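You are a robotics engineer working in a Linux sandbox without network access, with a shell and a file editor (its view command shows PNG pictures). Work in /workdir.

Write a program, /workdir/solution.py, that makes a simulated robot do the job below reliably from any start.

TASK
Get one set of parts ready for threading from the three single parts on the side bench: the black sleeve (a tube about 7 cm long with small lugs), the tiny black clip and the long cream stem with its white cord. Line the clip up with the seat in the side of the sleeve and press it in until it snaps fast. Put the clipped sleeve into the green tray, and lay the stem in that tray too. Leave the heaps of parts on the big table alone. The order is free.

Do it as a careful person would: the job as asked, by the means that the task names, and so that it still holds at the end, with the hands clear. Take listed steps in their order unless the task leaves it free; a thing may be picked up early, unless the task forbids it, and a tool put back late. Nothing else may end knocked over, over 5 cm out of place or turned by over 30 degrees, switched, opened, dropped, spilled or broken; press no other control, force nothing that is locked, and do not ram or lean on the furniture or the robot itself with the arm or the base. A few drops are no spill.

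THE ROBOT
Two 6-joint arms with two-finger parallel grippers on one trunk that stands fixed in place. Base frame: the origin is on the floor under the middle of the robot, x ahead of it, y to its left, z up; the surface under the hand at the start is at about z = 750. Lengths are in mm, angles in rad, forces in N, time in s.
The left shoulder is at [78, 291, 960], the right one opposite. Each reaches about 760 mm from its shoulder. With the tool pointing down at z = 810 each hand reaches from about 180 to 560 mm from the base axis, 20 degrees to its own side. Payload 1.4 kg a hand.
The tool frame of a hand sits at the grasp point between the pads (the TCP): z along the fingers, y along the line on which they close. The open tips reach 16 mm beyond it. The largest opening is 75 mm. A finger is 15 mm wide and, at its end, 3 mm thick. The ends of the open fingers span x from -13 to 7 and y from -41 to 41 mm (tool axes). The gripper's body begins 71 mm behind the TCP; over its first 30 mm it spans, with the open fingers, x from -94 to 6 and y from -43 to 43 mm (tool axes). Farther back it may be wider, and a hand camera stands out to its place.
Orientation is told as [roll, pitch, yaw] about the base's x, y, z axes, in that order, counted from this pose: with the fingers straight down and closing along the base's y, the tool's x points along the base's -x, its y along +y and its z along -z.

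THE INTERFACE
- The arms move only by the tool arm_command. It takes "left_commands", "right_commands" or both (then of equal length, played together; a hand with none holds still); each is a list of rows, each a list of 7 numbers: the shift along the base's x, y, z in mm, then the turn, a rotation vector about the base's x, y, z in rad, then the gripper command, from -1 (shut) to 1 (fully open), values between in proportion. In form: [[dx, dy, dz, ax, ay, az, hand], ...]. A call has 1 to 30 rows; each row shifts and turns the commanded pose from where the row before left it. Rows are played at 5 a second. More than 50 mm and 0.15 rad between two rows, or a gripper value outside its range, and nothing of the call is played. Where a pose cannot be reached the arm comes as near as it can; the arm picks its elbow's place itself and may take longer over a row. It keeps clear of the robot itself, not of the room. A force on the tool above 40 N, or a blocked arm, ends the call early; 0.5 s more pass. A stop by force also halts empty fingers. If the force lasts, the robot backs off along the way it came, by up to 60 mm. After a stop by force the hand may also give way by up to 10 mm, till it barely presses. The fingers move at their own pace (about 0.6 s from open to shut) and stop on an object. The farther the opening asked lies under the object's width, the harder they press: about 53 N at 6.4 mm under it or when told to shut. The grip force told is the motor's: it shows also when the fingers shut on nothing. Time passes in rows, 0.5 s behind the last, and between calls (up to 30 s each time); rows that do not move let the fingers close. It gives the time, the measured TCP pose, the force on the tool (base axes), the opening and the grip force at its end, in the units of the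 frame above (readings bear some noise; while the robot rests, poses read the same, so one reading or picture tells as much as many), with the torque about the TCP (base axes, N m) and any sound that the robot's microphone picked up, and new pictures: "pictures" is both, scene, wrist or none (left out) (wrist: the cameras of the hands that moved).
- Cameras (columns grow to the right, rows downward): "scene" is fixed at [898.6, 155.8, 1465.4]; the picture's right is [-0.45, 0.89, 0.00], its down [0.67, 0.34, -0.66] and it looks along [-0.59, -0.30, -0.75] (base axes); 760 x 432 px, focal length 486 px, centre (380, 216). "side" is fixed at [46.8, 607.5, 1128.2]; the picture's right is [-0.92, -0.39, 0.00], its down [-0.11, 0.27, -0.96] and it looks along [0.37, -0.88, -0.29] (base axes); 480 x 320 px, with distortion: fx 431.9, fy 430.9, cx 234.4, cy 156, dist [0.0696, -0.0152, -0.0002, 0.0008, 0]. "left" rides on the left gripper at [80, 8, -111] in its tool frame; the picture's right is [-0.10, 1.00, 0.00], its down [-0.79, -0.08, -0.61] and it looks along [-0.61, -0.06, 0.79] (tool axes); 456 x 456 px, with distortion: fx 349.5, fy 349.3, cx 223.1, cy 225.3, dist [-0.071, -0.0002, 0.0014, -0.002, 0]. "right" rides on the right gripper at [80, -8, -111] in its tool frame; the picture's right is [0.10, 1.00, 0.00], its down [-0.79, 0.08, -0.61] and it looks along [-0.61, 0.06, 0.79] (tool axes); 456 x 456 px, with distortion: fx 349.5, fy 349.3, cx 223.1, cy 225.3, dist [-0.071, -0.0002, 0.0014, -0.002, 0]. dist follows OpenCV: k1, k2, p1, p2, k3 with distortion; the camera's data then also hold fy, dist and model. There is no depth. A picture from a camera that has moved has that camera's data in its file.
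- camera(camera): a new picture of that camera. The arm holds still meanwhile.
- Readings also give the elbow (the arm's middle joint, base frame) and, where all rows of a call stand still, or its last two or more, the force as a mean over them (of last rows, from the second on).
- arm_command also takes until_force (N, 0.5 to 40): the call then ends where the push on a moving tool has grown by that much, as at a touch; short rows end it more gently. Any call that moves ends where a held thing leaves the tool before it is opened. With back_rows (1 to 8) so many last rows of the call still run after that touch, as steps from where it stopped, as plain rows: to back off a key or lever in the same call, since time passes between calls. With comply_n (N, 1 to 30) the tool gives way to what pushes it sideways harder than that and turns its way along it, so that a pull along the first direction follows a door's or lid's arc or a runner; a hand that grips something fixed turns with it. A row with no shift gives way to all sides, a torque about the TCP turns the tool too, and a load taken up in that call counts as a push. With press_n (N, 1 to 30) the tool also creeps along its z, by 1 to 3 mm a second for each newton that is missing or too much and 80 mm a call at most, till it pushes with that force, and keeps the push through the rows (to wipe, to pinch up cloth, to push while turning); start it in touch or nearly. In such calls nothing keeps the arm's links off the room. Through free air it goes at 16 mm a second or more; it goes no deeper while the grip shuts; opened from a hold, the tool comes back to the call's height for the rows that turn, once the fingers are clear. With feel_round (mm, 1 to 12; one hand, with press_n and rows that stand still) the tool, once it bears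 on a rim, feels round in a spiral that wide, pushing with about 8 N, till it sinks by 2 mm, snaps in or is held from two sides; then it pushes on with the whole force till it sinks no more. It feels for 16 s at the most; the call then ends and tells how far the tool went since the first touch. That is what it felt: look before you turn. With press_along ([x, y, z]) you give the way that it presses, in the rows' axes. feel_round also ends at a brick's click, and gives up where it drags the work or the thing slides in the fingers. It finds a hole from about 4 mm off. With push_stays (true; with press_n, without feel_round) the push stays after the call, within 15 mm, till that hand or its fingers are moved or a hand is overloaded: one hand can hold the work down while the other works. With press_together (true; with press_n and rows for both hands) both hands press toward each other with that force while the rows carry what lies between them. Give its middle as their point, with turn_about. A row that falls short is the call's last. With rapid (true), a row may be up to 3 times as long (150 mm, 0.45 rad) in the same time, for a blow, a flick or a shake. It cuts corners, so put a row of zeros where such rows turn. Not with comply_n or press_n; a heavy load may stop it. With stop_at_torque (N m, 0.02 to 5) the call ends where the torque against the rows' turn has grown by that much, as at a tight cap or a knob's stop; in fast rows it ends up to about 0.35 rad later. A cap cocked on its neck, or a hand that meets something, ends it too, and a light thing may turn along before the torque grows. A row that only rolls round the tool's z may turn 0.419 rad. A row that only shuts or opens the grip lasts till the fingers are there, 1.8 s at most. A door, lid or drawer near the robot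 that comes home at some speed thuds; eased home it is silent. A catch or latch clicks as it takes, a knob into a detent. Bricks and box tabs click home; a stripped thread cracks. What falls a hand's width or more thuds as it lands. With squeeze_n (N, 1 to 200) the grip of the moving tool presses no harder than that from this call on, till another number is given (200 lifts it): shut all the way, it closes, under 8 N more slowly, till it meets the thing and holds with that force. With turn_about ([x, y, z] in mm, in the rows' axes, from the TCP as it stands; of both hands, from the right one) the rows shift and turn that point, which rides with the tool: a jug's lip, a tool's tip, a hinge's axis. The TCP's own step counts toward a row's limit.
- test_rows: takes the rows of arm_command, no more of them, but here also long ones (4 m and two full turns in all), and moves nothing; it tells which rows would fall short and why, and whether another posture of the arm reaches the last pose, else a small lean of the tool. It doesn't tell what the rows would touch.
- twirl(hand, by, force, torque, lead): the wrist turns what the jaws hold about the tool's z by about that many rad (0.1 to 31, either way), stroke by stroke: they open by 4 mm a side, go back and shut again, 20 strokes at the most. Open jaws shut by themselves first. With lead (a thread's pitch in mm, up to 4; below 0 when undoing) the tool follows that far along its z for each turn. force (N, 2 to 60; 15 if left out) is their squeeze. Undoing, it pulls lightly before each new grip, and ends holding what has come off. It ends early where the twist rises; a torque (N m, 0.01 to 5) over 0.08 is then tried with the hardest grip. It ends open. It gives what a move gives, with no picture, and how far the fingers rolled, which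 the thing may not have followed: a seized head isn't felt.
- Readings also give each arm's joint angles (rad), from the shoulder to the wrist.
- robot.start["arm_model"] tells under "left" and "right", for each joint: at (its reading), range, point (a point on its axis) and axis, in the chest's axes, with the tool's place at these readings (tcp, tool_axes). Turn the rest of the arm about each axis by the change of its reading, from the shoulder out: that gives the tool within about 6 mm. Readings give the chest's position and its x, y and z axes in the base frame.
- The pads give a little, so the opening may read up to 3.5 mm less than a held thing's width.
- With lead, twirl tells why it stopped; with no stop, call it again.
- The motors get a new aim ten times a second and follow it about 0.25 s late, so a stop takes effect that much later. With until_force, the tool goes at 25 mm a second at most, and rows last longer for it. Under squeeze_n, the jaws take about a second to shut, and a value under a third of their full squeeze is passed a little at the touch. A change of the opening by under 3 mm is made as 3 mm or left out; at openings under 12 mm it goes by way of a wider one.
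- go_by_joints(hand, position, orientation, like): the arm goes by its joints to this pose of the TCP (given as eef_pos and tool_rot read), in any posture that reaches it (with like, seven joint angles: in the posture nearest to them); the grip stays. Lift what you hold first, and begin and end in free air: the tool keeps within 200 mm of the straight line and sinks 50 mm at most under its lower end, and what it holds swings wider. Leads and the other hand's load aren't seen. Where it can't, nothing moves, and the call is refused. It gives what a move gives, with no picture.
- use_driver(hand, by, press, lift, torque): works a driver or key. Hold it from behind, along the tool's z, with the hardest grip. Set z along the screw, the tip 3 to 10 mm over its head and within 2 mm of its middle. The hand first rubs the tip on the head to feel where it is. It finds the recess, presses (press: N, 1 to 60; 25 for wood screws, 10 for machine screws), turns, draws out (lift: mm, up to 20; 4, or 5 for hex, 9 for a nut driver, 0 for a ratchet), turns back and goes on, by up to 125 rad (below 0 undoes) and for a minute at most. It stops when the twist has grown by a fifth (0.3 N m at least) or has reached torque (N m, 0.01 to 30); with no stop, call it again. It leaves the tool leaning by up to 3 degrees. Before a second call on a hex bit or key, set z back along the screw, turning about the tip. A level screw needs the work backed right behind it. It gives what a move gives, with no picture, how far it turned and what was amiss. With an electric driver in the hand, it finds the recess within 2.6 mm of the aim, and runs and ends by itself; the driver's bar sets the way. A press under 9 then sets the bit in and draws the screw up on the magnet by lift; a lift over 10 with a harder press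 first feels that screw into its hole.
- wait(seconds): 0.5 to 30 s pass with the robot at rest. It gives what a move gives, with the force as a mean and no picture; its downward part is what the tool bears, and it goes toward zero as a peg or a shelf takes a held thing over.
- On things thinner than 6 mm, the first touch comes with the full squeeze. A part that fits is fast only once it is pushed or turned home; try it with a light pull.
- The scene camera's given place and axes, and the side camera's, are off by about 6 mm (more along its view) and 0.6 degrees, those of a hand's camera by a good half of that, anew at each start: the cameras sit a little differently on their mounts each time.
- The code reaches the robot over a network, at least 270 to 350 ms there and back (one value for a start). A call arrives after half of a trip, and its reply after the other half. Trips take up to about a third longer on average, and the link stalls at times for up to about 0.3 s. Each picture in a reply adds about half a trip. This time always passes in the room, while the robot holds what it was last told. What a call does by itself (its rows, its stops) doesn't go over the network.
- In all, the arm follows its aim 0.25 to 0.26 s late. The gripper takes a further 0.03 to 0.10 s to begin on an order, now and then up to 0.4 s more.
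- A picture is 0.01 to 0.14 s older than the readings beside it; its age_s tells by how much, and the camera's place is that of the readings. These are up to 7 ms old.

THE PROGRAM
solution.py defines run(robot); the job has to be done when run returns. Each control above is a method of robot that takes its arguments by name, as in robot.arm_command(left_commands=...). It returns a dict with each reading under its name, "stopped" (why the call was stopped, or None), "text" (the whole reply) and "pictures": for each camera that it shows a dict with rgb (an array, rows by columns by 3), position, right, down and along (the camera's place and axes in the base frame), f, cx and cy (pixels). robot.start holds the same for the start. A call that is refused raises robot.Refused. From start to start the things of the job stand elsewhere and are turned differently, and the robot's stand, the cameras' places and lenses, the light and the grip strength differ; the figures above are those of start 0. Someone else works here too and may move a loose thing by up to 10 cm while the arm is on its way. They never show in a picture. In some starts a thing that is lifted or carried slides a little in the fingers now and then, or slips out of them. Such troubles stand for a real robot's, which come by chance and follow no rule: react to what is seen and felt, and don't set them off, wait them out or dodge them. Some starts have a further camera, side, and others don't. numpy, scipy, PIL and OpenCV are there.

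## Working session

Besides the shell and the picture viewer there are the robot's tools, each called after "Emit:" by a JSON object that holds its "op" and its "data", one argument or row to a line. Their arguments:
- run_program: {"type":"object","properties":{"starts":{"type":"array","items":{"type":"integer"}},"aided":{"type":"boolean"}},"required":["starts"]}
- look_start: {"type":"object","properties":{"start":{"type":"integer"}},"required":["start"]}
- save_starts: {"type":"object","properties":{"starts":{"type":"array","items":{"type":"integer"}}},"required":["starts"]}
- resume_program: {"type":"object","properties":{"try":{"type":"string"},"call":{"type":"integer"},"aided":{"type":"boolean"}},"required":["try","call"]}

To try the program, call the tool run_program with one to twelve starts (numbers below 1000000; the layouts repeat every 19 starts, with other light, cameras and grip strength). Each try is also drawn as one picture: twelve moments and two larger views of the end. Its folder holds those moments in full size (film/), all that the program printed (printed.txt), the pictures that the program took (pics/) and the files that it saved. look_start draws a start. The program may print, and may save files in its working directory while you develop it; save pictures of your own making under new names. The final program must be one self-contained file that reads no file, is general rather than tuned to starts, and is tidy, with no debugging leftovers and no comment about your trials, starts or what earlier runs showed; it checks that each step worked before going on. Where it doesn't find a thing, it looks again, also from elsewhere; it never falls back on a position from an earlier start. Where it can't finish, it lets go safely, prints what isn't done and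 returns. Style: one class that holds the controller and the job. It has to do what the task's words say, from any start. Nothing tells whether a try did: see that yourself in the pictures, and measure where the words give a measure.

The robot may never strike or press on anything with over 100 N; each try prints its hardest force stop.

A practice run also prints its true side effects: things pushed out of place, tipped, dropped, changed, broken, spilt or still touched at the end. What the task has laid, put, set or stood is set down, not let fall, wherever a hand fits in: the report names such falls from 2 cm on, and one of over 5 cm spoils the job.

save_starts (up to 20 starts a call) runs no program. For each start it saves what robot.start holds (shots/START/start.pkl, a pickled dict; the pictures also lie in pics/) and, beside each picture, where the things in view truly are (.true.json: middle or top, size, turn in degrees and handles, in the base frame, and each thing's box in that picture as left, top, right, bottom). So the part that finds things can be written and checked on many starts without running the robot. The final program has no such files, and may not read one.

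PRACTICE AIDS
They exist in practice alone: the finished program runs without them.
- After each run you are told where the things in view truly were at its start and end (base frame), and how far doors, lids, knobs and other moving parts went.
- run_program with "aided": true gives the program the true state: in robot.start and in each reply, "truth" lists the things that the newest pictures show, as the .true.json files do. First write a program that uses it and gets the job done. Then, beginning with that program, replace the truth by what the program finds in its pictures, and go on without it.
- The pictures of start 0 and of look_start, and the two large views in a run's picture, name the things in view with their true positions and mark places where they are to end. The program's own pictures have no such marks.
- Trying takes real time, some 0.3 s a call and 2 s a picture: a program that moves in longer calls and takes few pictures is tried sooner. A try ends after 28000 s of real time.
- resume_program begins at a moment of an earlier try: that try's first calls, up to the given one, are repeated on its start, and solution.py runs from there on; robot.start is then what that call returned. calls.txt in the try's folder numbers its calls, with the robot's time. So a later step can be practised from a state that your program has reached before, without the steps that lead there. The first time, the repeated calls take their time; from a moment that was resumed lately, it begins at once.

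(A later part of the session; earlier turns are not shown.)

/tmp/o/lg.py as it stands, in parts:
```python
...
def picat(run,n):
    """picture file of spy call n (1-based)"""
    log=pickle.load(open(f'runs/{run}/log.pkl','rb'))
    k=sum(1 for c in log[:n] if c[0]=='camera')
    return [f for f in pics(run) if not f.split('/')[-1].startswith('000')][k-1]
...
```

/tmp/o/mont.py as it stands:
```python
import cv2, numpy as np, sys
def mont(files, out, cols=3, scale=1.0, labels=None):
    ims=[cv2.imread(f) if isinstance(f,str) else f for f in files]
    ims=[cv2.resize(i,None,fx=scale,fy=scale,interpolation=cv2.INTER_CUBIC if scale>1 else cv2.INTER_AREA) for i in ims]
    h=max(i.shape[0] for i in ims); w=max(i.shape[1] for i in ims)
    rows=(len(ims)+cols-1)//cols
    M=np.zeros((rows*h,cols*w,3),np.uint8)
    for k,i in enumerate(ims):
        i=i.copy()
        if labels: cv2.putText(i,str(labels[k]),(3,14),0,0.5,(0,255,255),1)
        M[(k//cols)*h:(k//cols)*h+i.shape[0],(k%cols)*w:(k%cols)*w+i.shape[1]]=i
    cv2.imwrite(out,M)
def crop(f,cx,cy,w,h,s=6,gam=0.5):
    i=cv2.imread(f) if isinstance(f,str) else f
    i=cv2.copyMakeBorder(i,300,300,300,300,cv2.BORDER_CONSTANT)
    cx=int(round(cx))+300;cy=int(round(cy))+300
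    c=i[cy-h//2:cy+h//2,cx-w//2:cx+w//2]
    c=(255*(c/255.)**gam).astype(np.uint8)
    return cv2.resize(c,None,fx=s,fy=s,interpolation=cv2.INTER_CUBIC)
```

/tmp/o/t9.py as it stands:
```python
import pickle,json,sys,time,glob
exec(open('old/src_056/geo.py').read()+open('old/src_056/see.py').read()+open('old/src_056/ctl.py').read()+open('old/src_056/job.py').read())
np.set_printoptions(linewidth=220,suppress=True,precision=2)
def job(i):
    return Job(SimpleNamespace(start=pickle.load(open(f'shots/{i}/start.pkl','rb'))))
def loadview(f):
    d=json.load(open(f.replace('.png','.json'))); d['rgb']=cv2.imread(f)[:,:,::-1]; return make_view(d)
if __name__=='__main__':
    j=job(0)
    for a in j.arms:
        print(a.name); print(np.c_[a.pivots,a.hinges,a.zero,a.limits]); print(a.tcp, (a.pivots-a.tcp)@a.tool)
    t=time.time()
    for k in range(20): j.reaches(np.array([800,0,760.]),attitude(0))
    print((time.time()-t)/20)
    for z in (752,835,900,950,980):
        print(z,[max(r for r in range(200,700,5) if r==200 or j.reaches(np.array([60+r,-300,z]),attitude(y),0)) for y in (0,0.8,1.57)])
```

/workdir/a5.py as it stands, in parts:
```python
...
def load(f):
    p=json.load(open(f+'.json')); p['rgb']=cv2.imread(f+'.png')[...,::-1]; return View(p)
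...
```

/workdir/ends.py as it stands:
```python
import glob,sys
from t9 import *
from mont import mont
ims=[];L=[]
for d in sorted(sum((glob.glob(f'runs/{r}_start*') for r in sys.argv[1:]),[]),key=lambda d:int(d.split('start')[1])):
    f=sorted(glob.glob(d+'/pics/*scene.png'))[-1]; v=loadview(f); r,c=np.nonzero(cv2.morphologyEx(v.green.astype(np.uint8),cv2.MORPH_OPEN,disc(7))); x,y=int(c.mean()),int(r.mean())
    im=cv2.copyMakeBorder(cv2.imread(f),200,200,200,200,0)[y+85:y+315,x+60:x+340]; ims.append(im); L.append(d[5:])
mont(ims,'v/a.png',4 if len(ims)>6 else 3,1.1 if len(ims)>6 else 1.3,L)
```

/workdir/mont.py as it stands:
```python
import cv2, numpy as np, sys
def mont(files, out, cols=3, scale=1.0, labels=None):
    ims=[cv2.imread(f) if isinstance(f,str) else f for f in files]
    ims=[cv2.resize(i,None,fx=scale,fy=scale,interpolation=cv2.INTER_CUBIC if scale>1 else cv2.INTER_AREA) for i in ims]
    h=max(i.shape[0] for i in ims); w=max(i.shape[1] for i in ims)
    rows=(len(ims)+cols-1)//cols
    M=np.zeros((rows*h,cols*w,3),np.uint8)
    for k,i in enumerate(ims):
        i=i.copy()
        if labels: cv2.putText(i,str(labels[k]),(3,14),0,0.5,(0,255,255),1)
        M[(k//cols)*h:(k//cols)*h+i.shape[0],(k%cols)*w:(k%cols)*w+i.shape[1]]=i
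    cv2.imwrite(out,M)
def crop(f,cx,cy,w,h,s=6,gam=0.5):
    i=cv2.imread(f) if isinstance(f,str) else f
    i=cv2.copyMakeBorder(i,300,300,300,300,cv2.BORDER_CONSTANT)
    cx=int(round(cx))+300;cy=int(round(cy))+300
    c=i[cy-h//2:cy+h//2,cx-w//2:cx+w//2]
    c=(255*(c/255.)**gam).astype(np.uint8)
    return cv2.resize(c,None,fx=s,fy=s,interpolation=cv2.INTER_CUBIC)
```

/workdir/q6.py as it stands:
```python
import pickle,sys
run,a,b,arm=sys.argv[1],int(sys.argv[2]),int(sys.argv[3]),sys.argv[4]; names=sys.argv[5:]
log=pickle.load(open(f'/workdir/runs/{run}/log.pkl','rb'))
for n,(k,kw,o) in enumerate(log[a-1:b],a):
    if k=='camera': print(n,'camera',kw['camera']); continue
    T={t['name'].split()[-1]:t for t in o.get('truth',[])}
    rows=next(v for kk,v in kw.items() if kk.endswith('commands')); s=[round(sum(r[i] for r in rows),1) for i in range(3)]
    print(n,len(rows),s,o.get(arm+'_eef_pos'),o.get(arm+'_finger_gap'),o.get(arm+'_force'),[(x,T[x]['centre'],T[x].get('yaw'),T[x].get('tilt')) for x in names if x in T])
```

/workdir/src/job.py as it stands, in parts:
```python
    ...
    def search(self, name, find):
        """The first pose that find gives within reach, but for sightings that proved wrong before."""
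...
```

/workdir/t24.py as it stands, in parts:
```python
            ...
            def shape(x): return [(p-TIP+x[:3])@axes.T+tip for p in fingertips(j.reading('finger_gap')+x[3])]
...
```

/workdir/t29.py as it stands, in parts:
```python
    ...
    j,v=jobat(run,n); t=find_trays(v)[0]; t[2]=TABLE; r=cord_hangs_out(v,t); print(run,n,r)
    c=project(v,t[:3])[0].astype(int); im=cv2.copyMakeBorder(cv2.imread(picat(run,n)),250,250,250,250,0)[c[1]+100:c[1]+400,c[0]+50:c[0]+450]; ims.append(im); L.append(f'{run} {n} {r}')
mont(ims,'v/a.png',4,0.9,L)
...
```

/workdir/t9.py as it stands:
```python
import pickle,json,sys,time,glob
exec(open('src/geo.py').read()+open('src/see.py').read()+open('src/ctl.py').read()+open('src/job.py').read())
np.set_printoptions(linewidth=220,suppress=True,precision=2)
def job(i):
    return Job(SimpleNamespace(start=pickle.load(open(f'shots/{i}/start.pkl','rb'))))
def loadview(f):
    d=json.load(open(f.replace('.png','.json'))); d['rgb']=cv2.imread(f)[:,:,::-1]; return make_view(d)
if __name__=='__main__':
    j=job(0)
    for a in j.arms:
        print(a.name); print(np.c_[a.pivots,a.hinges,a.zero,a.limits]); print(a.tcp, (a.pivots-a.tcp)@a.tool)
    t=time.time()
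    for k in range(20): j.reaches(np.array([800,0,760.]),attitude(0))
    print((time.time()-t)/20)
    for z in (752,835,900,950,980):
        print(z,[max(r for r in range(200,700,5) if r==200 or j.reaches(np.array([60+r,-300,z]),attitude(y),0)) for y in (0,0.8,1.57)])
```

View /workdir/runs/074_start284/film.png

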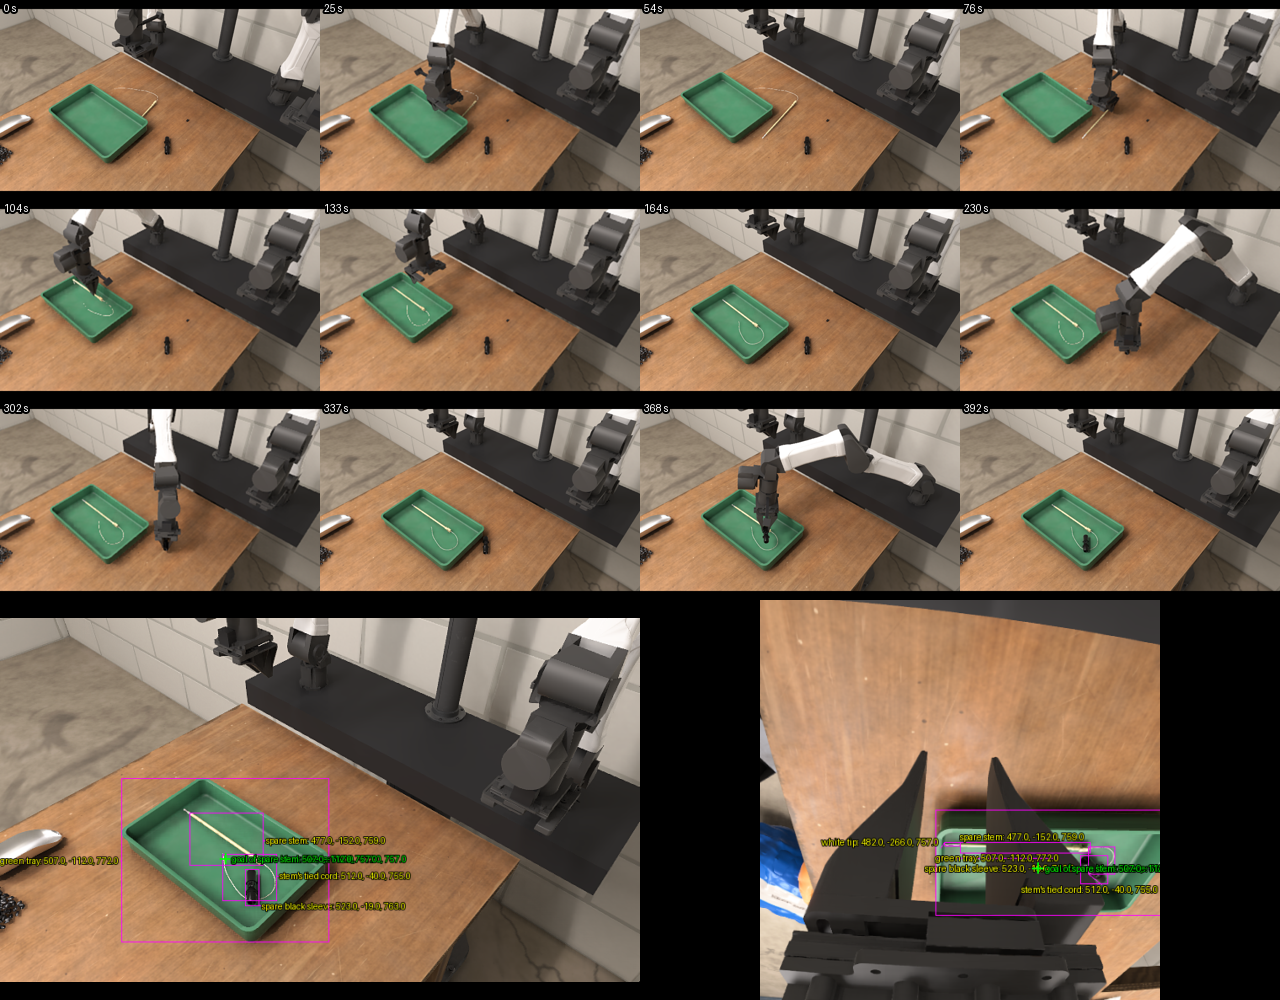

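```bash
cd /workdir && cat > t51.py <<'EOF'
"""does the tray move while a hand carries the sleeve or the stem?"""
import pickle,glob,numpy as np,sys
n_runs=0
for f in sorted(sum((glob.glob(f'runs/{r}_*/log.pkl') for r in sys.argv[1:]),[])):
    log=pickle.load(open(f,'rb')); n_runs+=1; last=None; hits=[]
    for n,(k,kw,o) in enumerate(log,1):
        T={t['name'].split()[-1]:t for t in o.get('truth',[])}
        if 'tray' not in T: continue
        c=np.array(T['tray']['centre'])
        if k=='arm_command' and last is not None:
            arm='left' if 'left_commands' in kw else 'right'; g=o[arm+'_finger_gap']; shut=kw[arm+'_commands'][-1][6]==-1
            d=np.linalg.norm(c-last)
            if d>1.5 and n>8 and not (shut and g<4): hits.append((n,round(d),g,shut))
        last=c
    hits=[h for h in hits if h[0]>42 and (h[3] or h[1]>4)]
    if hits: print(f.split('/')[1],hits)
print(n_runs)
EOF
python3 t51.py 055 056 057 062 065 068 069 070 071 074; python3 ends.py 074; grep -n "cord\|stem" runs/074_start280/more.txt | cut -c1-160
```

```text
055_start137 [(199, 5, 18.0, True)]
055_start140 [(59, 6, 4.7, True)]
055_start141 [(282, 4, 18.0, True)]
055_start144 [(75, 7, 4.7, True)]
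055_start145 [(193, 3, 18.1, True)]
055_start147 [(67, 6, 25.5, False), (201, 18, 18.2, True), (207, 3, 18.2, True), (210, 18, 18.2, True)]
056_start157 [(254, 3, 18.2, True)]
057_start167 [(204, 9, 18.4, True)]
062_start175 [(63, 5, 25.7, False), (188, 5, 18.2, True)]
068_start211 [(59, 2, 4.8, True)]
069_start238 [(54, 12, 4.8, True)]
069_start240 [(46, 5, 44.8, False)]
069_start248 [(66, 5, 25.9, False), (208, 3, 18.4, True)]
070_start250 [(52, 43, 4.8, True)]
070_start252 [(203, 2, 18.2, True)]
070_start253 [(192, 13, 18.4, True)]
070_start258 [(61, 6, 25.6, False)]
071_start250 [(51, 31, 4.8, True)]
071_start270 [(186, 5, 18.0, True)]
071_start271 [(66, 6, 25.8, False)]
074_start280 [(73, 6, 25.9, False), (228, 5, 32.1, False)]
074_start284 [(196, 60, 18.2, True)]
120
2:[3] r left the stem is not in the tray the clip is not fast in the sleeve the sleeve is not in the tray
3:[4] r search stem 0 [299.8 -81.3 753.5   0.    0.    0.1]
9:[16] r left the stem is not in the tray the clip is not fast in the sleeve the sleeve is not in the tray
10:[17] r search stem 0 [299.9 -82.3 753.5   0.    0.    0.1]
14:[37] r left the stem is not in the tray the tray is not back in its place the clip is not fast in the sleeve the sleeve is not in the tray
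15:[38] r search stem 0 [296.9 -77.6 753.5   0.    0.    0.2]
17:[47] r stem [285.8 -81.  753.5   0.    0.    0.2]
18:[47] r stem plan [65.  0. -3.  0.  0.]
19:[56] r clasp stem 4.9 [350.5 -69.8 744.9]
23:[77] r stowed stem True
```

View /workdir/v/a.png

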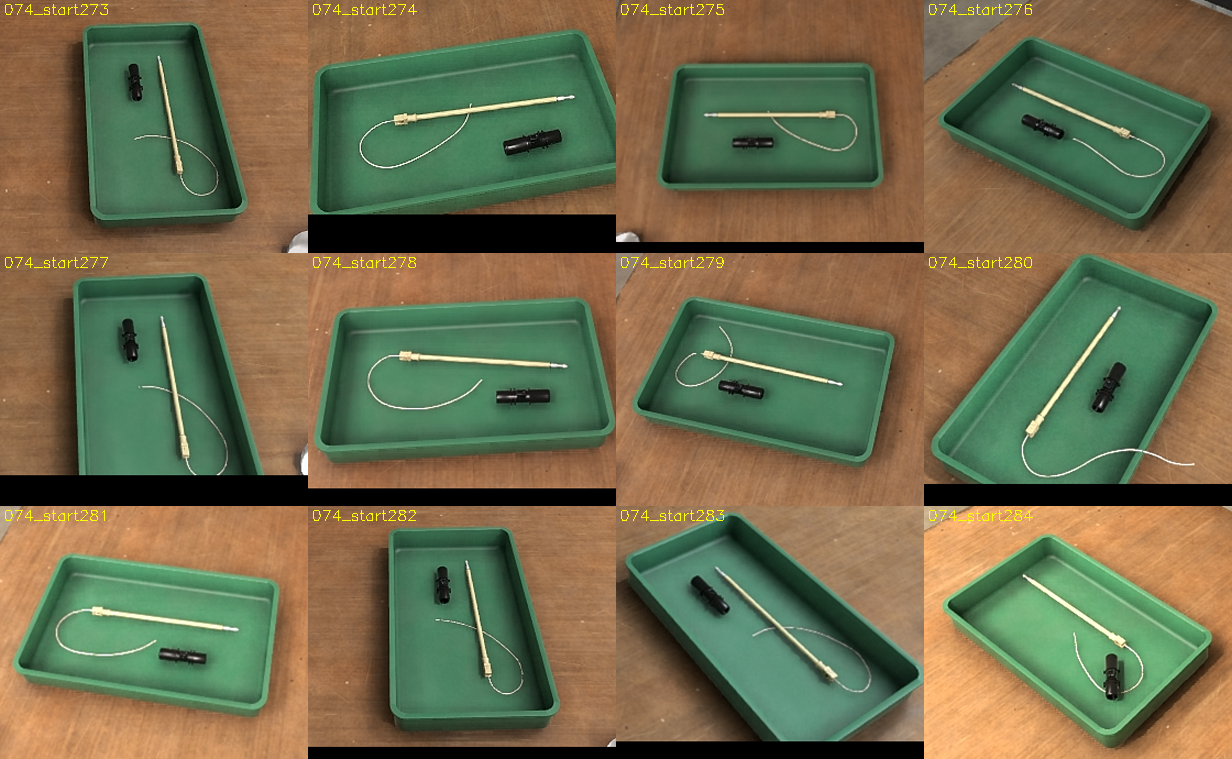

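```bash
cd /workdir && python3 q6.py 070_start250 46 54 right tray stem cord | cut -c1-260; python3 q6.py 071_start250 45 60 right tray stem cord | cut -c1-260; python3 q6.py 069_start238 50 56 right tray stem cord | cut -c1-260; cat > t52.py <<'EOF'
from lg import *
ims=[]
for run,ns in (('070_start250',(38,41,45,54)),('071_start250',None)):
    log=pickle.load(open(f'runs/{run}/log.pkl','rb'))
    ns=ns or [n for n in range(36,56) if log[n-1][0]=='camera'][1:5]
    for n in ns:
        im=cv2.imread(picat(run,n))
        if im.shape[1]==760: im=im[60:432,130:502]
        im=cv2.resize(im,(400,400),interpolation=cv2.INTER_CUBIC); cv2.putText(im,f'{run} {n}',(4,14),0,.5,(0,255,255)); ims.append(im)
cv2.imwrite('v/a.png',np.vstack([np.hstack(ims[:4]),np.hstack(ims[4:8])]))
EOF
python3 t52.py
```

```text
46 2 [-1.7, -3.1, -15.4] [341.4, -36.2, 782.5] 34.4 [-0.8, 0.0, 1.3] [('tray', [445.0, -243.0, 773.0], 2.0, 0), ('stem', [388.0, -25.0, 755.0], 10.0, 90), ('cord', [289.0, -141.0, 752.0], None, None)]
47 7 [0.0, 0.0, -24.6] [342.6, -34.7, 766.8] 34.4 [-1.5, -1.0, 5.9] [('tray', [445.0, -243.0, 773.0], 2.0, 0), ('stem', [388.0, -25.0, 755.0], 10.0, 90), ('cord', [289.0, -141.0, 752.0], None, None)]
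48 1 [1.2, 1.5, 8.9] [342.7, -34.8, 767.2] 34.4 [-1.9, -0.9, 2.3] [('tray', [445.0, -243.0, 773.0], 2.0, 0), ('stem', [388.0, -25.0, 755.0], 10.0, 90), ('cord', [289.0, -141.0, 752.0], None, None)]
49 4 [0.0, 0.0, 0.0] [343.4, -33.2, 766.7] 4.8 [-2.1, -1.8, 2.1] [('tray', [445.0, -243.0, 773.0], 2.0, 0), ('stem', [388.0, -22.0, 755.0], 10.0, 90), ('cord', [306.0, -136.0, 752.0], None, None)]
50 5 [3.0, 4.4, 36.9] [340.9, -33.7, 789.3] 4.8 [-0.9, -1.7, -3.0] [('tray', [445.0, -243.0, 773.0], 2.0, 0), ('stem', [386.0, -24.0, 776.0], 10.0, 90), ('cord', [290.0, -140.0, 756.0], None, None)]
51 2 [-0.1, -0.9, 35.1] [343.0, -35.4, 824.5] 4.8 [3.0, 2.5, -2.6] [('tray', [445.0, -243.0, 773.0], 2.0, 0), ('stem', [388.0, -25.0, 812.0], 10.0, 90), ('cord', [297.0, -137.0, 770.0], None, None)]
52 7 [-3.2, -0.1, 134.4] [344.2, -35.4, 958.4] 4.8 [-3.2, -2.9, -3.3] [('tray', [425.0, -205.0, 772.0], -9.0, 0), ('stem', [390.0, -24.0, 951.0], 10.0, 92), ('cord', [284.0, -62.0, 839.0], None, None)]
53 15 [122.9, -71.8, 106.7] [464.1, -106.2, 1063.5] 4.8 [0.5, 1.3, -2.2] [('tray', [425.0, -205.0, 772.0], -9.0, 0), ('stem', [461.0, -56.0, 1060.0], 93.0, 70), ('cord', [469.0, -179.0, 937.0], None, None)]
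54 camera scene
45 2 [-1.7, -2.4, -14.9] [344.2, -36.6, 780.9] 34.4 [3.3, 3.6, 0.9] [('tray', [429.0, -263.0, 773.0], 2.0, 0), ('stem', [389.0, -25.0, 755.0], 10.0, 90), ('cord', [289.0, -141.0, 752.0], None, None)]
46 6 [0.0, 0.0, -23.2] [345.0, -36.5, 766.7] 34.4 [-1.3, -1.1, 5.9] [('tray', [429.0, -263.0, 773.0], 2.0, 0), ('stem', [389.0, -25.0, 755.0], 10.0, 90), ('cord', [289.0, -141.0, 752.0], None, None)]
47 1 [0.8, 0.1, 9.0] [344.9, -36.7, 767.1] 34.4 [-4.4, -2.2, 2.7] [('tray', [429.0, -263.0, 773.0], 2.0, 0), ('stem', [389.0, -25.0, 755.0], 10.0, 90), ('cord', [289.0, -141.0, 752.0], None, None)]
48 4 [0.0, 0.0, 0.0] [345.4, -34.9, 767.0] 4.8 [-4.3, -2.6, 1.9] [('tray', [429.0, -263.0, 773.0], 2.0, 0), ('stem', [389.0, -24.0, 755.0], 10.0, 90), ('cord', [289.0, -141.0, 752.0], None, None)]
49 5 [4.5, 4.1, 34.8] [344.5, -35.8, 787.9] 4.8 [0.4, 0.5, -1.8] [('tray', [429.0, -263.0, 773.0], 2.0, 0), ('stem', [388.0, -25.0, 774.0], 10.0, 90), ('cord', [290.0, -142.0, 756.0], None, None)]
50 2 [-0.9, 0.7, 36.3] [343.8, -35.8, 824.7] 4.8 [-3.1, -2.6, -2.5] [('tray', [429.0, -263.0, 773.0], 2.0, 0), ('stem', [388.0, -26.0, 812.0], 10.0, 90), ('cord', [296.0, -140.0, 772.0], None, None)]
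51 7 [-1.2, -0.2, 133.9] [348.5, -35.3, 957.0] 4.8 [4.1, 3.4, -0.6] [('tray', [422.0, -233.0, 773.0], -5.0, 0), ('stem', [393.0, -25.0, 950.0], 10.0, 92), ('cord', [304.0, -106.0, 847.0], None, None)]
52 15 [102.0, -91.5, 107.1] [447.4, -122.7, 1068.4] 4.8 [5.1, 3.0, 2.5] [('tray', [422.0, -233.0, 772.0], -5.0, 0), ('stem', [443.0, -74.0, 1067.0], 94.0, 70), ('cord', [456.0, -202.0, 938.0], None, None)]
53 camera scene
54 13 [-33.8, -106.3, -150.1] [414.8, -229.5, 927.3] 4.8 [1.3, 1.2, 1.6] [('tray', [422.0, -233.0, 772.0], -5.0, 0), ('stem', [410.0, -183.0, 919.0], 92.0, 89), ('cord', [425.0, -308.0, 821.0], None, None)]
55 11 [-29.2, -69.2, -102.2] [386.4, -297.6, 824.8] 4.8 [-0.7, 0.4, 1.4] [('tray', [422.0, -233.0, 772.0], -5.0, 0), ('stem', [382.0, -251.0, 816.0], 92.0, 90), ('cord', [422.0, -340.0, 769.0], None, None)]
56 camera scene
57 camera right
58 4 [-2.9, -13.3, -34.7] [385.3, -311.7, 789.8] 4.8 [-0.6, 1.1, 2.5] [('tray', [422.0, -233.0, 772.0], -5.0, 0), ('stem', [388.0, -266.0, 781.0], 84.0, 90), ('cord', [427.0, -342.0, 759.0], None, None)]
59 camera scene
60 2 [-1.4, -11.2, -5.7] [383.8, -322.1, 784.6] 4.8 [1.6, 1.7, 1.5] [('tray', [422.0, -233.0, 772.0], -5.0, 0), ('stem', [388.0, -276.0, 775.0], 83.0, 90), ('cord', [429.0, -342.0, 757.0], None, None)]
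50 1 [1.4, 1.8, 6.4] [339.9, -74.5, 767.3] 34.6 [-3.7, -2.6, 2.3] [('tray', [402.0, -332.0, 773.0], 1.0, 0), ('stem', [389.0, -74.0, 755.0], 10.0, 90), ('cord', [289.0, -191.0, 752.0], None, None)]
51 4 [0.0, 0.0, 0.0] [339.6, -76.0, 767.0] 4.8 [-3.0, -3.4, 1.9] [('tray', [402.0, -332.0, 773.0], 1.0, 0), ('stem', [389.0, -76.0, 755.0], 9.0, 90), ('cord', [289.0, -191.0, 752.0], None, None)]
52 5 [3.8, -1.6, 33.3] [339.5, -77.4, 789.0] 4.8 [0.1, 0.0, -2.2] [('tray', [402.0, -332.0, 773.0], 1.0, 0), ('stem', [389.0, -77.0, 775.0], 9.0, 89), ('cord', [290.0, -191.0, 757.0], None, None)]
53 2 [-1.2, -0.6, 37.6] [340.3, -78.8, 828.5] 4.8 [5.5, 3.0, -2.7] [('tray', [402.0, -332.0, 773.0], 1.0, 0), ('stem', [388.0, -77.0, 815.0], 9.0, 90), ('cord', [296.0, -191.0, 772.0], None, None)]
54 7 [-2.0, 0.8, 128.1] [341.1, -78.2, 952.4] 4.8 [-0.3, -1.0, -2.5] [('tray', [409.0, -322.0, 773.0], -2.0, 0), ('stem', [390.0, -75.0, 939.0], 10.0, 90), ('cord', [296.0, -151.0, 845.0], None, None)]
55 21 [106.6, -381.0, 114.2] [446.8, -456.7, 1075.3] 4.8 [2.6, -1.0, 3.3] [('tray', [409.0, -322.0, 772.0], -2.0, 0), ('stem', [449.0, -499.0, 1066.0], -89.0, 107), ('cord', [435.0, -377.0, 948.0], None, None)]
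56 camera sceneTraceback (most recent call last):
  File "/workdir/t52.py", line 10, in <module>
    cv2.imwrite('v/a.png',np.vstack([np.hstack(ims[:4]),np.hstack(ims[4:8])]))
                          ~~~~~~~~~^^^^^^^^^^^^^^^^^^^^^^^^^^^^^^^^^^^^^^^^^^
    return _nx.concatenate(arrs, 0, dtype=dtype, casting=casting)
           ~~~~~~~~~~~~~~~^^^^^^^^^^^^^^^^^^^^^^^^^^^^^^^^^^^^^^^
ValueError: all the input array dimensions except for the concatenation axis must match exactly, but along dimension 1, the array at index 0 has size 1600 and the array at index 1 has size 1200
```

View /workdir/v/a.png

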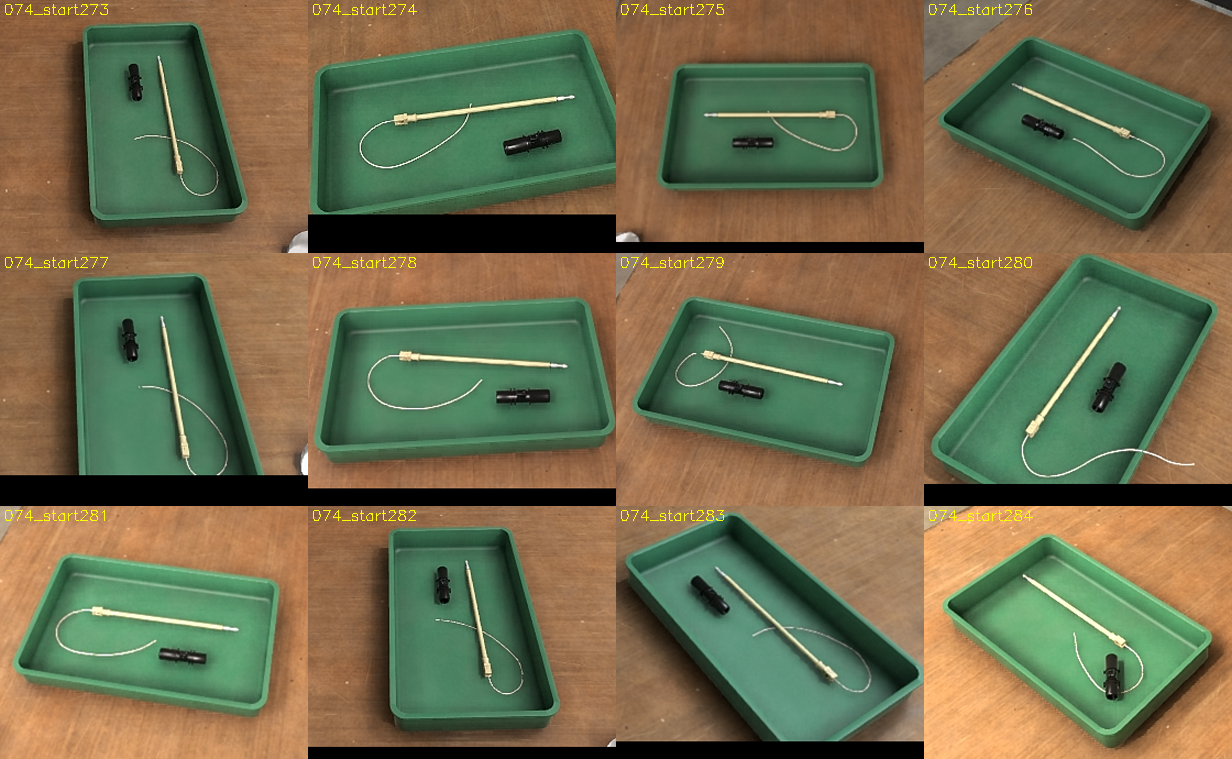

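```bash
cd /workdir && cat > t52.py <<'EOF'
from lg import *
ims=[]
for run,ns in (('070_start250',(6,38,41,54)),('071_start250',(37,40,53,56)),('069_start238',None)):
    log=pickle.load(open(f'runs/{run}/log.pkl','rb'))
    cams=[n for n in range(1,len(log)) if log[n-1][0]=='camera']
    ns=ns or (3,40,44,56)
    for n in ns:
        n=min(cams,key=lambda c:abs(c-n))
        im=cv2.imread(picat(run,n))
        if im.shape[1]==760: im=im[80:380,180:480]
        im=cv2.resize(im,(400,400),interpolation=cv2.INTER_CUBIC); cv2.putText(im,f'{run} {n}',(4,14),0,.5,(0,255,255)); ims.append(im)
cv2.imwrite('v/b.png',np.vstack([np.hstack(ims[i:i+4]) for i in (0,4,8)]))
EOF
python3 t52.py
```

```text
(no output)
```

View /workdir/v/b.png

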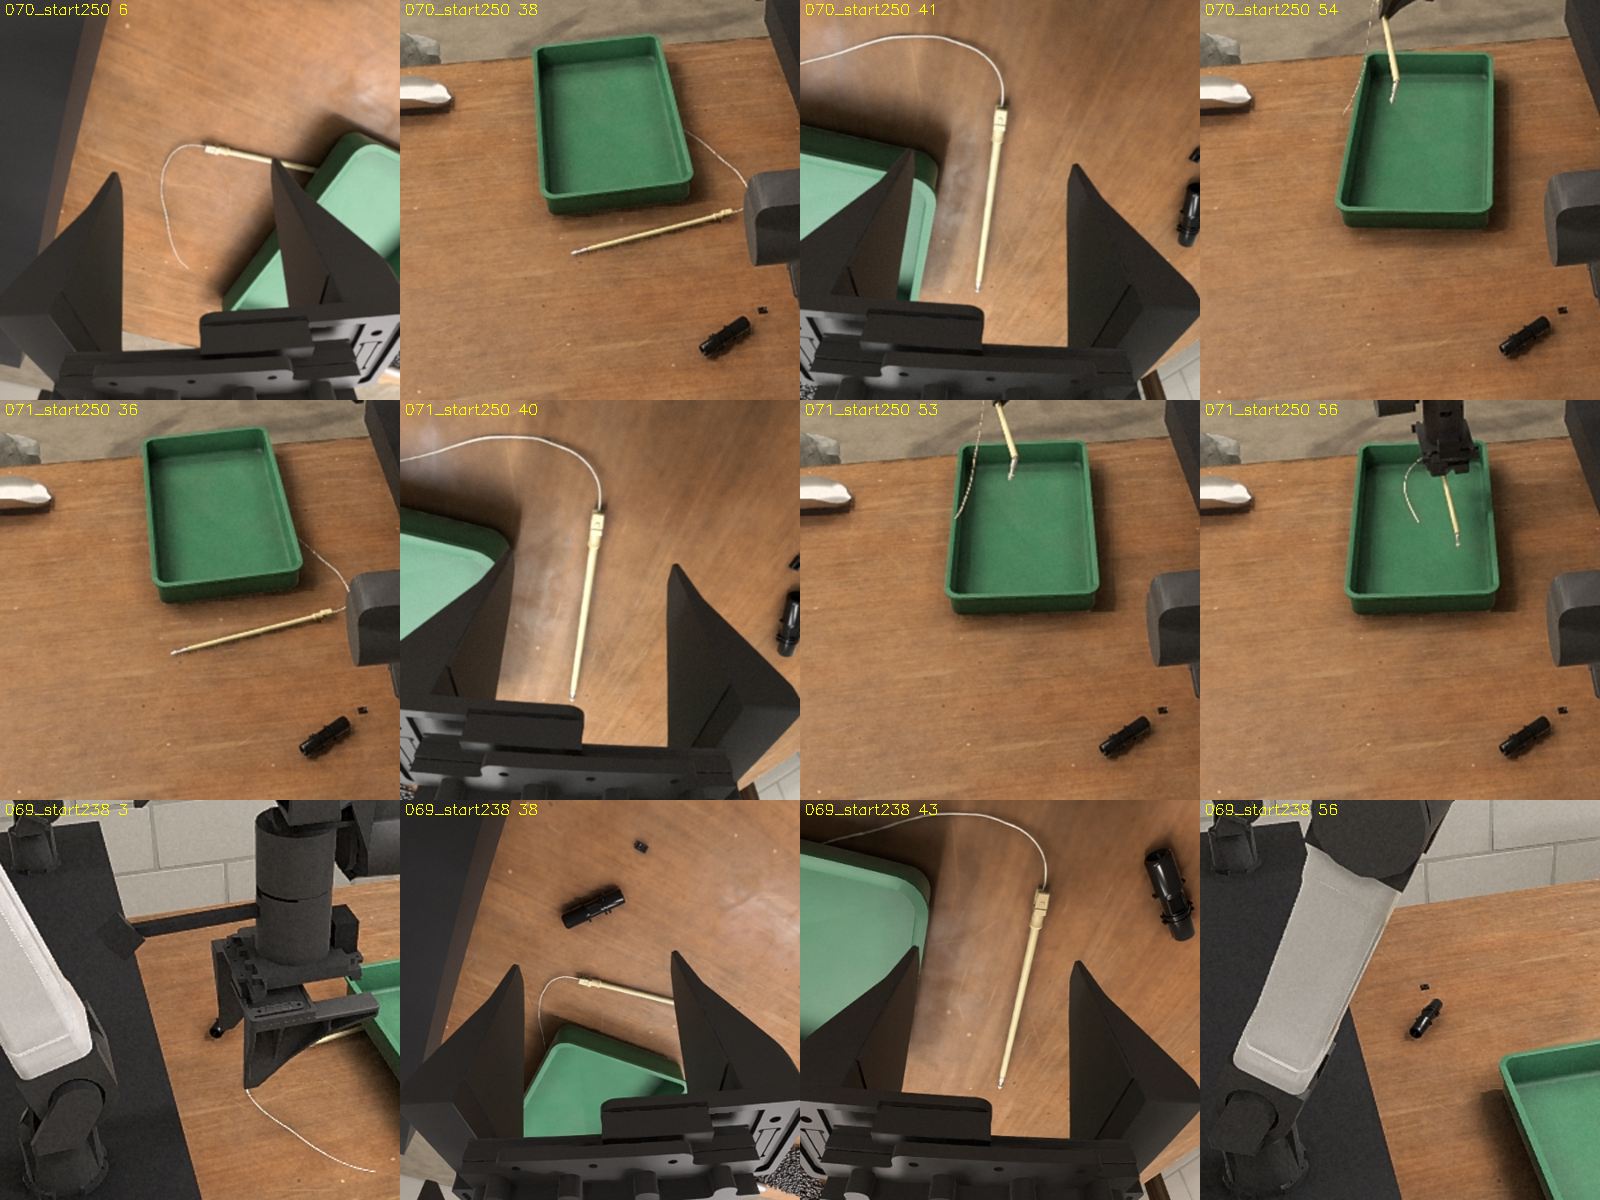

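```bash
cd /workdir && cat > t53.py <<'EOF'
"""where was the tray set aside, relative to the stem, and did it stand on something?"""
import pickle,glob,numpy as np,sys,re
rows=[]
for f in sorted(sum((glob.glob(f'runs/{r}_*/log.pkl') for r in sys.argv[1:]),[])):
    run=f.split('/')[1]; log=pickle.load(open(f,'rb')); L=open(f.replace('log.pkl','more.txt')).read()
    m=re.search(r'\[(\d+)\] \w clasp stem',L)
    if not m: continue
    T={}
    for k,kw,o in log[:int(m[1])-1]:
        for t in o.get('truth',[]): T[t['name'].split()[-1]]=t
    s,t=T['stem'],T['tray']; a=np.radians(s['yaw']); R=np.array([[np.cos(a),-np.sin(a)],[np.sin(a),np.cos(a)]])
    d=(np.array(t['centre'][:2])-s['centre'][:2])@R
    sh=re.findall(r'\] \w tray \[[^\]]*\] \[[^\]]*\] \[([^\]]*)\]',L[:m.start()])
    rows.append((int(run.split('start')[1])%19,run,d.round(),t['centre'],[x.split()[:2] for x in sh],re.findall(r'search stem (\d)',L)[0]))
for r in sorted(rows,key=lambda r:r[:2]): print(*r,'ON' if r[3][2]>772 else '')
EOF
python3 t53.py 065 068 069 070 071 074
```

```text
0 069_start228 [  84. -216.] [559.0, -272.0, 772.0] [['-20.', '-100.']] 0 
0 071_start266 [  80. -216.] [555.0, -273.0, 772.0] [['-20.', '-100.']] 0 
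1 065_start172 [ 120. -224.] [546.0, -274.0, 772.0] [['20.', '-100.']] 0 
1 065_start191 [ 121. -228.] [548.0, -277.0, 772.0] [['20.', '-100.']] 0 
1 065_start210 [ 113. -222.] [539.0, -273.0, 772.0] [['-20.', '-140.']] 0 
1 068_start229 [  82. -214.] [507.0, -271.0, 772.0] [['-20.', '-100.']] 0 
1 068_start248 [ 124. -226.] [550.0, -275.0, 772.0] [['20.', '-100.']] 0 
1 068_start267 [ 122. -227.] [548.0, -277.0, 772.0] [['20.', '-100.']] 0 
1 069_start248 [ 127. -215.] [548.0, -266.0, 772.0] [['20.', '-100.']] 0 
1 069_start286 [ 101. -221.] [527.0, -274.0, 772.0] [['0.', '-100.']] 0 
1 069_start305 [  79. -220.] [505.0, -277.0, 772.0] [['-20.', '-100.']] 0 
2 068_start211 [  82. -214.] [507.0, -220.0, 772.0] [['-20.', '-100.']] 0 
2 070_start249 [  80. -217.] [505.0, -224.0, 772.0] [['-20.', '-100.']] 0 
2 071_start268 [  81. -214.] [506.0, -221.0, 772.0] [['-20.', '-100.']] 0 
3 065_start193 [  89. -215.] [514.0, -221.0, 772.0] [['0.', '-20.']] 0 
3 068_start212 [ 120. -227.] [547.0, -227.0, 772.0] [['20.', '-100.']] 0 
3 070_start250 [  18. -225.] [445.0, -243.0, 773.0] [['-80.', '-120.']] 1 ON
3 071_start250 [  -2. -241.] [429.0, -263.0, 773.0] [['-100.', '-140.']] 1 ON
3 071_start269 [  75. -220.] [500.0, -228.0, 772.0] [['-20.', '-100.'], ['-20.', '-100.']] 0 
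4 068_start213 [  69. -202.] [556.0, -192.0, 772.0] [] 0 
4 070_start251 [  84. -215.] [559.0, -222.0, 772.0] [['-20.', '-40.']] 0 
4 071_start270 [  81. -216.] [555.0, -223.0, 772.0] [['-20.', '-100.']] 0 
5 068_start214 [  72. -225.] [499.0, -284.0, 772.0] [['-20.', '-60.']] 0 
5 070_start252 [  82. -214.] [507.0, -271.0, 772.0] [['-20.', '-100.']] 0 
5 071_start271 [  80. -215.] [505.0, -272.0, 772.0] [['-20.', '-100.']] 0 
6 065_start196 [  91. -214.] [499.0, -278.0, 772.0] [['-20.', '-100.']] 0 
6 068_start215 [ 130. -218.] [539.0, -276.0, 772.0] [['20.', '-100.']] 0 
6 069_start234 [  30. -263.] [445.0, -334.0, 772.0] [['-40.', '-100.'], ['-40.', '-60.']] 0 
6 070_start253 [  71. -210.] [477.0, -277.0, 772.0] [['-40.', '-100.']] 0 
6 071_start272 [  73. -209.] [481.0, -275.0, 772.0] [['-40.', '-100.']] 0 
7 065_start197 [248. -47.] [527.0, 241.0, 772.0] [['-100.', '120.']] 0 
7 069_start235 [242. -77.] [558.0, 241.0, 772.0] [['-120.', '140.']] 0 
7 070_start254 [261. -90.] [567.0, 262.0, 772.0] [['-60.', '120.'], ['-60.', '140.']] 0 
7 074_start273 [243. -85.] [566.0, 243.0, 772.0] [['-60.', '120.']] 0 
8 069_start236 [  80. -215.] [555.0, -172.0, 772.0] [['-20.', '-100.']] 0 
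8 070_start255 [  81. -215.] [555.0, -173.0, 772.0] [['-20.', '-100.']] 0 
8 074_start274 [  78. -216.] [553.0, -173.0, 772.0] [['-20.', '-100.']] 0 
9 065_start199 [  81. -217.] [556.0, -324.0, 772.0] [['-20.', '-100.']] 0 
9 069_start237 [  82. -216.] [557.0, -323.0, 772.0] [['-20.', '-100.']] 0 
9 070_start256 [  84. -215.] [559.0, -321.0, 772.0] [['-20.', '-100.']] 0 
9 074_start275 [ 126. -222.] [602.0, -322.0, 772.0] [['20.', '-100.']] 0 
10 065_start200 [ 125. -213.] [549.0, -263.0, 772.0] [['-20.', '-100.'], ['20.', '-80.']] 0 
10 068_start219 [  81. -212.] [506.0, -269.0, 772.0] [['-20.', '-100.']] 0 
10 069_start238 [ -32. -256.] [402.0, -332.0, 773.0] [['-120.', '-160.']] 1 ON
10 070_start257 [ 121. -222.] [547.0, -272.0, 772.0] [['20.', '-100.']] 0 
10 074_start276 [  82. -214.] [506.0, -271.0, 772.0] [['20.', '-60.']] 0 
11 065_start182 [ 302. -148.] [617.0, 312.0, 772.0] [['-60.', '120.']] 0 
11 069_start239 [252. -47.] [522.0, 245.0, 772.0] [['-100.', '120.']] 0 
11 070_start258 [253. -46.] [525.0, 246.0, 772.0] [['-100.', '120.']] 0 
11 074_start277 [ 243. -105.] [586.0, 247.0, 772.0] [['-140.', '140.']] 0 
12 065_start183 [  79. -219.] [555.0, -176.0, 772.0] [['-20.', '-40.']] 0 
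12 069_start240 [  67. -225.] [542.0, -185.0, 772.0] [['-20.', '-100.'], ['-20.', '-40.']] 0 
12 070_start259 [  83. -218.] [557.0, -175.0, 772.0] [['-20.', '-100.']] 0 
12 074_start278 [  82. -216.] [557.0, -173.0, 772.0] [['-20.', '-100.']] 0 
13 070_start260 [  83. -215.] [508.0, -271.0, 772.0] [['-20.', '-100.']] 0 
13 074_start279 [ 102. -213.] [525.0, -267.0, 772.0] [['0.', '-100.']] 0 
14 068_start223 [  80. -212.] [504.0, -269.0, 772.0] [['-20.', '-100.']] 0 
14 071_start261 [  61. -201.] [484.0, -262.0, 772.0] [] 0 
14 074_start280 [  43. -225.] [470.0, -288.0, 772.0] [['-20.', '-80.']] 0 
15 068_start224 [ 109. -218.] [534.0, -221.0, 772.0] [] 0 
15 071_start262 [  78. -209.] [502.0, -217.0, 772.0] [] 0 
15 074_start281 [ 119. -221.] [545.0, -222.0, 772.0] [['20.', '-100.']] 0 
16 065_start187 [250. -42.] [522.0, 243.0, 772.0] [['-100.', '120.']] 0 
16 071_start263 [244. -85.] [565.0, 244.0, 772.0] [['-60.', '120.']] 0 
16 074_start282 [253. -49.] [528.0, 247.0, 772.0] [['-100.', '120.']] 0 
17 065_start188 [244. -86.] [566.0, 244.0, 772.0] [['-60.', '120.']] 0 
17 069_start245 [247. -87.] [567.0, 247.0, 772.0] [['-60.', '120.']] 0 
17 071_start264 [244. -84.] [564.0, 244.0, 772.0] [['-60.', '120.']] 0 
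17 074_start283 [255. -91.] [570.0, 256.0, 772.0] [['-140.', '160.']] 0 
18 068_start227 [ 132. -216.] [557.0, -265.0, 772.0] [] 0 
18 071_start265 [  83. -219.] [510.0, -275.0, 772.0] [['-20.', '-100.']] 0 
18 074_start284 [  78. -220.] [504.0, -277.0, 772.0] [['-20.', '-100.']] 0 
```

```bash
cd /workdir && python3 q6.py 074_start280 57 77 right tray stem cord | cut -c1-260; cat > t54.py <<'EOF'
from lg import *
ims=[]; run='074_start280'
log=pickle.load(open(f'runs/{run}/log.pkl','rb'))
for n in [n for n in range(60,82) if log[n-1][0]=='camera'][:8]:
    im=cv2.imread(picat(run,n))
    if im.shape[1]==760: im=im[:432,164:596]
    im=cv2.resize(im,(400,400),interpolation=cv2.INTER_CUBIC); cv2.putText(im,f'{run} {n}',(4,14),0,.5,(0,255,255)); ims.append(im)
ims+=[ims[0]*0]*(8-len(ims))
cv2.imwrite('v/b.png',np.vstack([np.hstack(ims[i:i+4]) for i in (0,4)]))
EOF
python3 t54.py
```

```text
57 5 [5.7, 0.7, 34.7] [354.0, -72.7, 790.6] 4.9 [2.2, 1.0, -2.3] [('tray', [470.0, -288.0, 772.0], 2.0, 0), ('stem', [390.0, -80.0, 777.0], 10.0, 91), ('cord', [287.0, -193.0, 757.0], None, None)]
58 3 [-1.3, 3.1, 42.7] [355.0, -70.2, 832.5] 4.9 [1.3, 0.6, -2.6] [('tray', [470.0, -288.0, 772.0], 2.0, 0), ('stem', [391.0, -78.0, 818.0], 10.0, 91), ('cord', [285.0, -179.0, 771.0], None, None)]
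59 7 [-2.3, 0.6, 130.8] [354.5, -67.7, 964.8] 4.9 [-2.9, -1.5, -2.9] [('tray', [470.0, -288.0, 772.0], 2.0, 0), ('stem', [391.0, -75.0, 951.0], 10.0, 92), ('cord', [263.0, -111.0, 850.0], None, None)]
60 21 [96.5, -382.1, 110.9] [449.4, -448.4, 1083.3] 4.9 [-7.3, 4.9, -6.3] [('tray', [470.0, -288.0, 772.0], 2.0, 0), ('stem', [459.0, -473.0, 1068.0], -83.0, 108), ('cord', [443.0, -354.0, 950.0], None, None)]
61 camera scene
62 29 [59.4, 328.3, -9.1] [509.1, -122.1, 1073.1] 4.9 [-7.3, -4.7, -5.6] [('tray', [470.0, -288.0, 772.0], 2.0, 0), ('stem', [511.0, -97.0, 1056.0], 93.0, 70), ('cord', [528.0, -218.0, 931.0], None, None)]
63 camera scene
64 13 [-33.0, -99.2, -150.8] [476.8, -216.8, 927.3] 4.9 [4.0, 1.9, 1.7] [('tray', [470.0, -288.0, 772.0], 2.0, 0), ('stem', [473.0, -188.0, 912.0], 93.0, 89), ('cord', [544.0, -307.0, 828.0], None, None)]
65 11 [-28.3, -74.3, -101.6] [451.0, -291.9, 824.6] 4.9 [0.5, 1.3, 1.0] [('tray', [470.0, -288.0, 772.0], 2.0, 0), ('stem', [448.0, -260.0, 810.0], 93.0, 90), ('cord', [543.0, -347.0, 787.0], None, None)]
66 camera scene
67 camera right
68 4 [-10.6, -5.7, -33.9] [441.0, -297.9, 791.5] 4.9 [1.6, 1.1, 2.5] [('tray', [470.0, -288.0, 772.0], 2.0, 0), ('stem', [439.0, -265.0, 777.0], 91.0, 90), ('cord', [534.0, -357.0, 776.0], None, None)]
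69 camera scene
70 2 [-0.2, -11.7, -6.8] [440.7, -309.5, 783.7] 4.9 [-0.2, 0.8, 1.8] [('tray', [470.0, -288.0, 772.0], 2.0, 0), ('stem', [439.0, -276.0, 770.0], 90.0, 90), ('cord', [528.0, -368.0, 775.0], None, None)]
71 5 [0.0, 0.0, -19.0] [441.1, -309.6, 772.8] 4.9 [0.0, 1.3, 6.9] [('tray', [470.0, -288.0, 772.0], 2.0, 0), ('stem', [440.0, -276.0, 759.0], 90.0, 90), ('cord', [529.0, -369.0, 774.0], None, None)]
72 1 [0.4, -0.1, 8.1] [441.4, -309.7, 773.7] 4.9 [0.2, 1.7, 3.3] [('tray', [470.0, -288.0, 772.0], 2.0, 0), ('stem', [440.0, -277.0, 759.0], 90.0, 90), ('cord', [529.0, -369.0, 774.0], None, None)]
73 4 [0.0, 0.0, 0.0] [443.9, -310.0, 774.1] 25.9 [0.5, 0.9, 2.1] [('tray', [464.0, -288.0, 772.0], 2.0, 0), ('stem', [437.0, -277.0, 759.0], 91.0, 90), ('cord', [525.0, -371.0, 773.0], None, None)]
74 5 [9.3, 3.8, 37.2] [443.7, -309.5, 799.0] 25.9 [-0.6, 0.4, -1.6] [('tray', [464.0, -288.0, 772.0], 2.0, 0), ('stem', [437.0, -277.0, 759.0], 91.0, 90), ('cord', [525.0, -371.0, 773.0], None, None)]
75 2 [-2.9, -0.1, 38.8] [442.2, -308.3, 837.2] 25.9 [0.2, -0.5, -3.0] [('tray', [464.0, -288.0, 772.0], 2.0, 0), ('stem', [437.0, -277.0, 759.0], 91.0, 90), ('cord', [525.0, -371.0, 773.0], None, None)]
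76 4 [0.0, 0.0, 0.0] [442.7, -308.5, 839.0] 49.9 [-0.4, -0.1, -1.0] [('tray', [464.0, -288.0, 772.0], 2.0, 0), ('stem', [437.0, -277.0, 759.0], 91.0, 90), ('cord', [525.0, -371.0, 773.0], None, None)]
77 camera right
```

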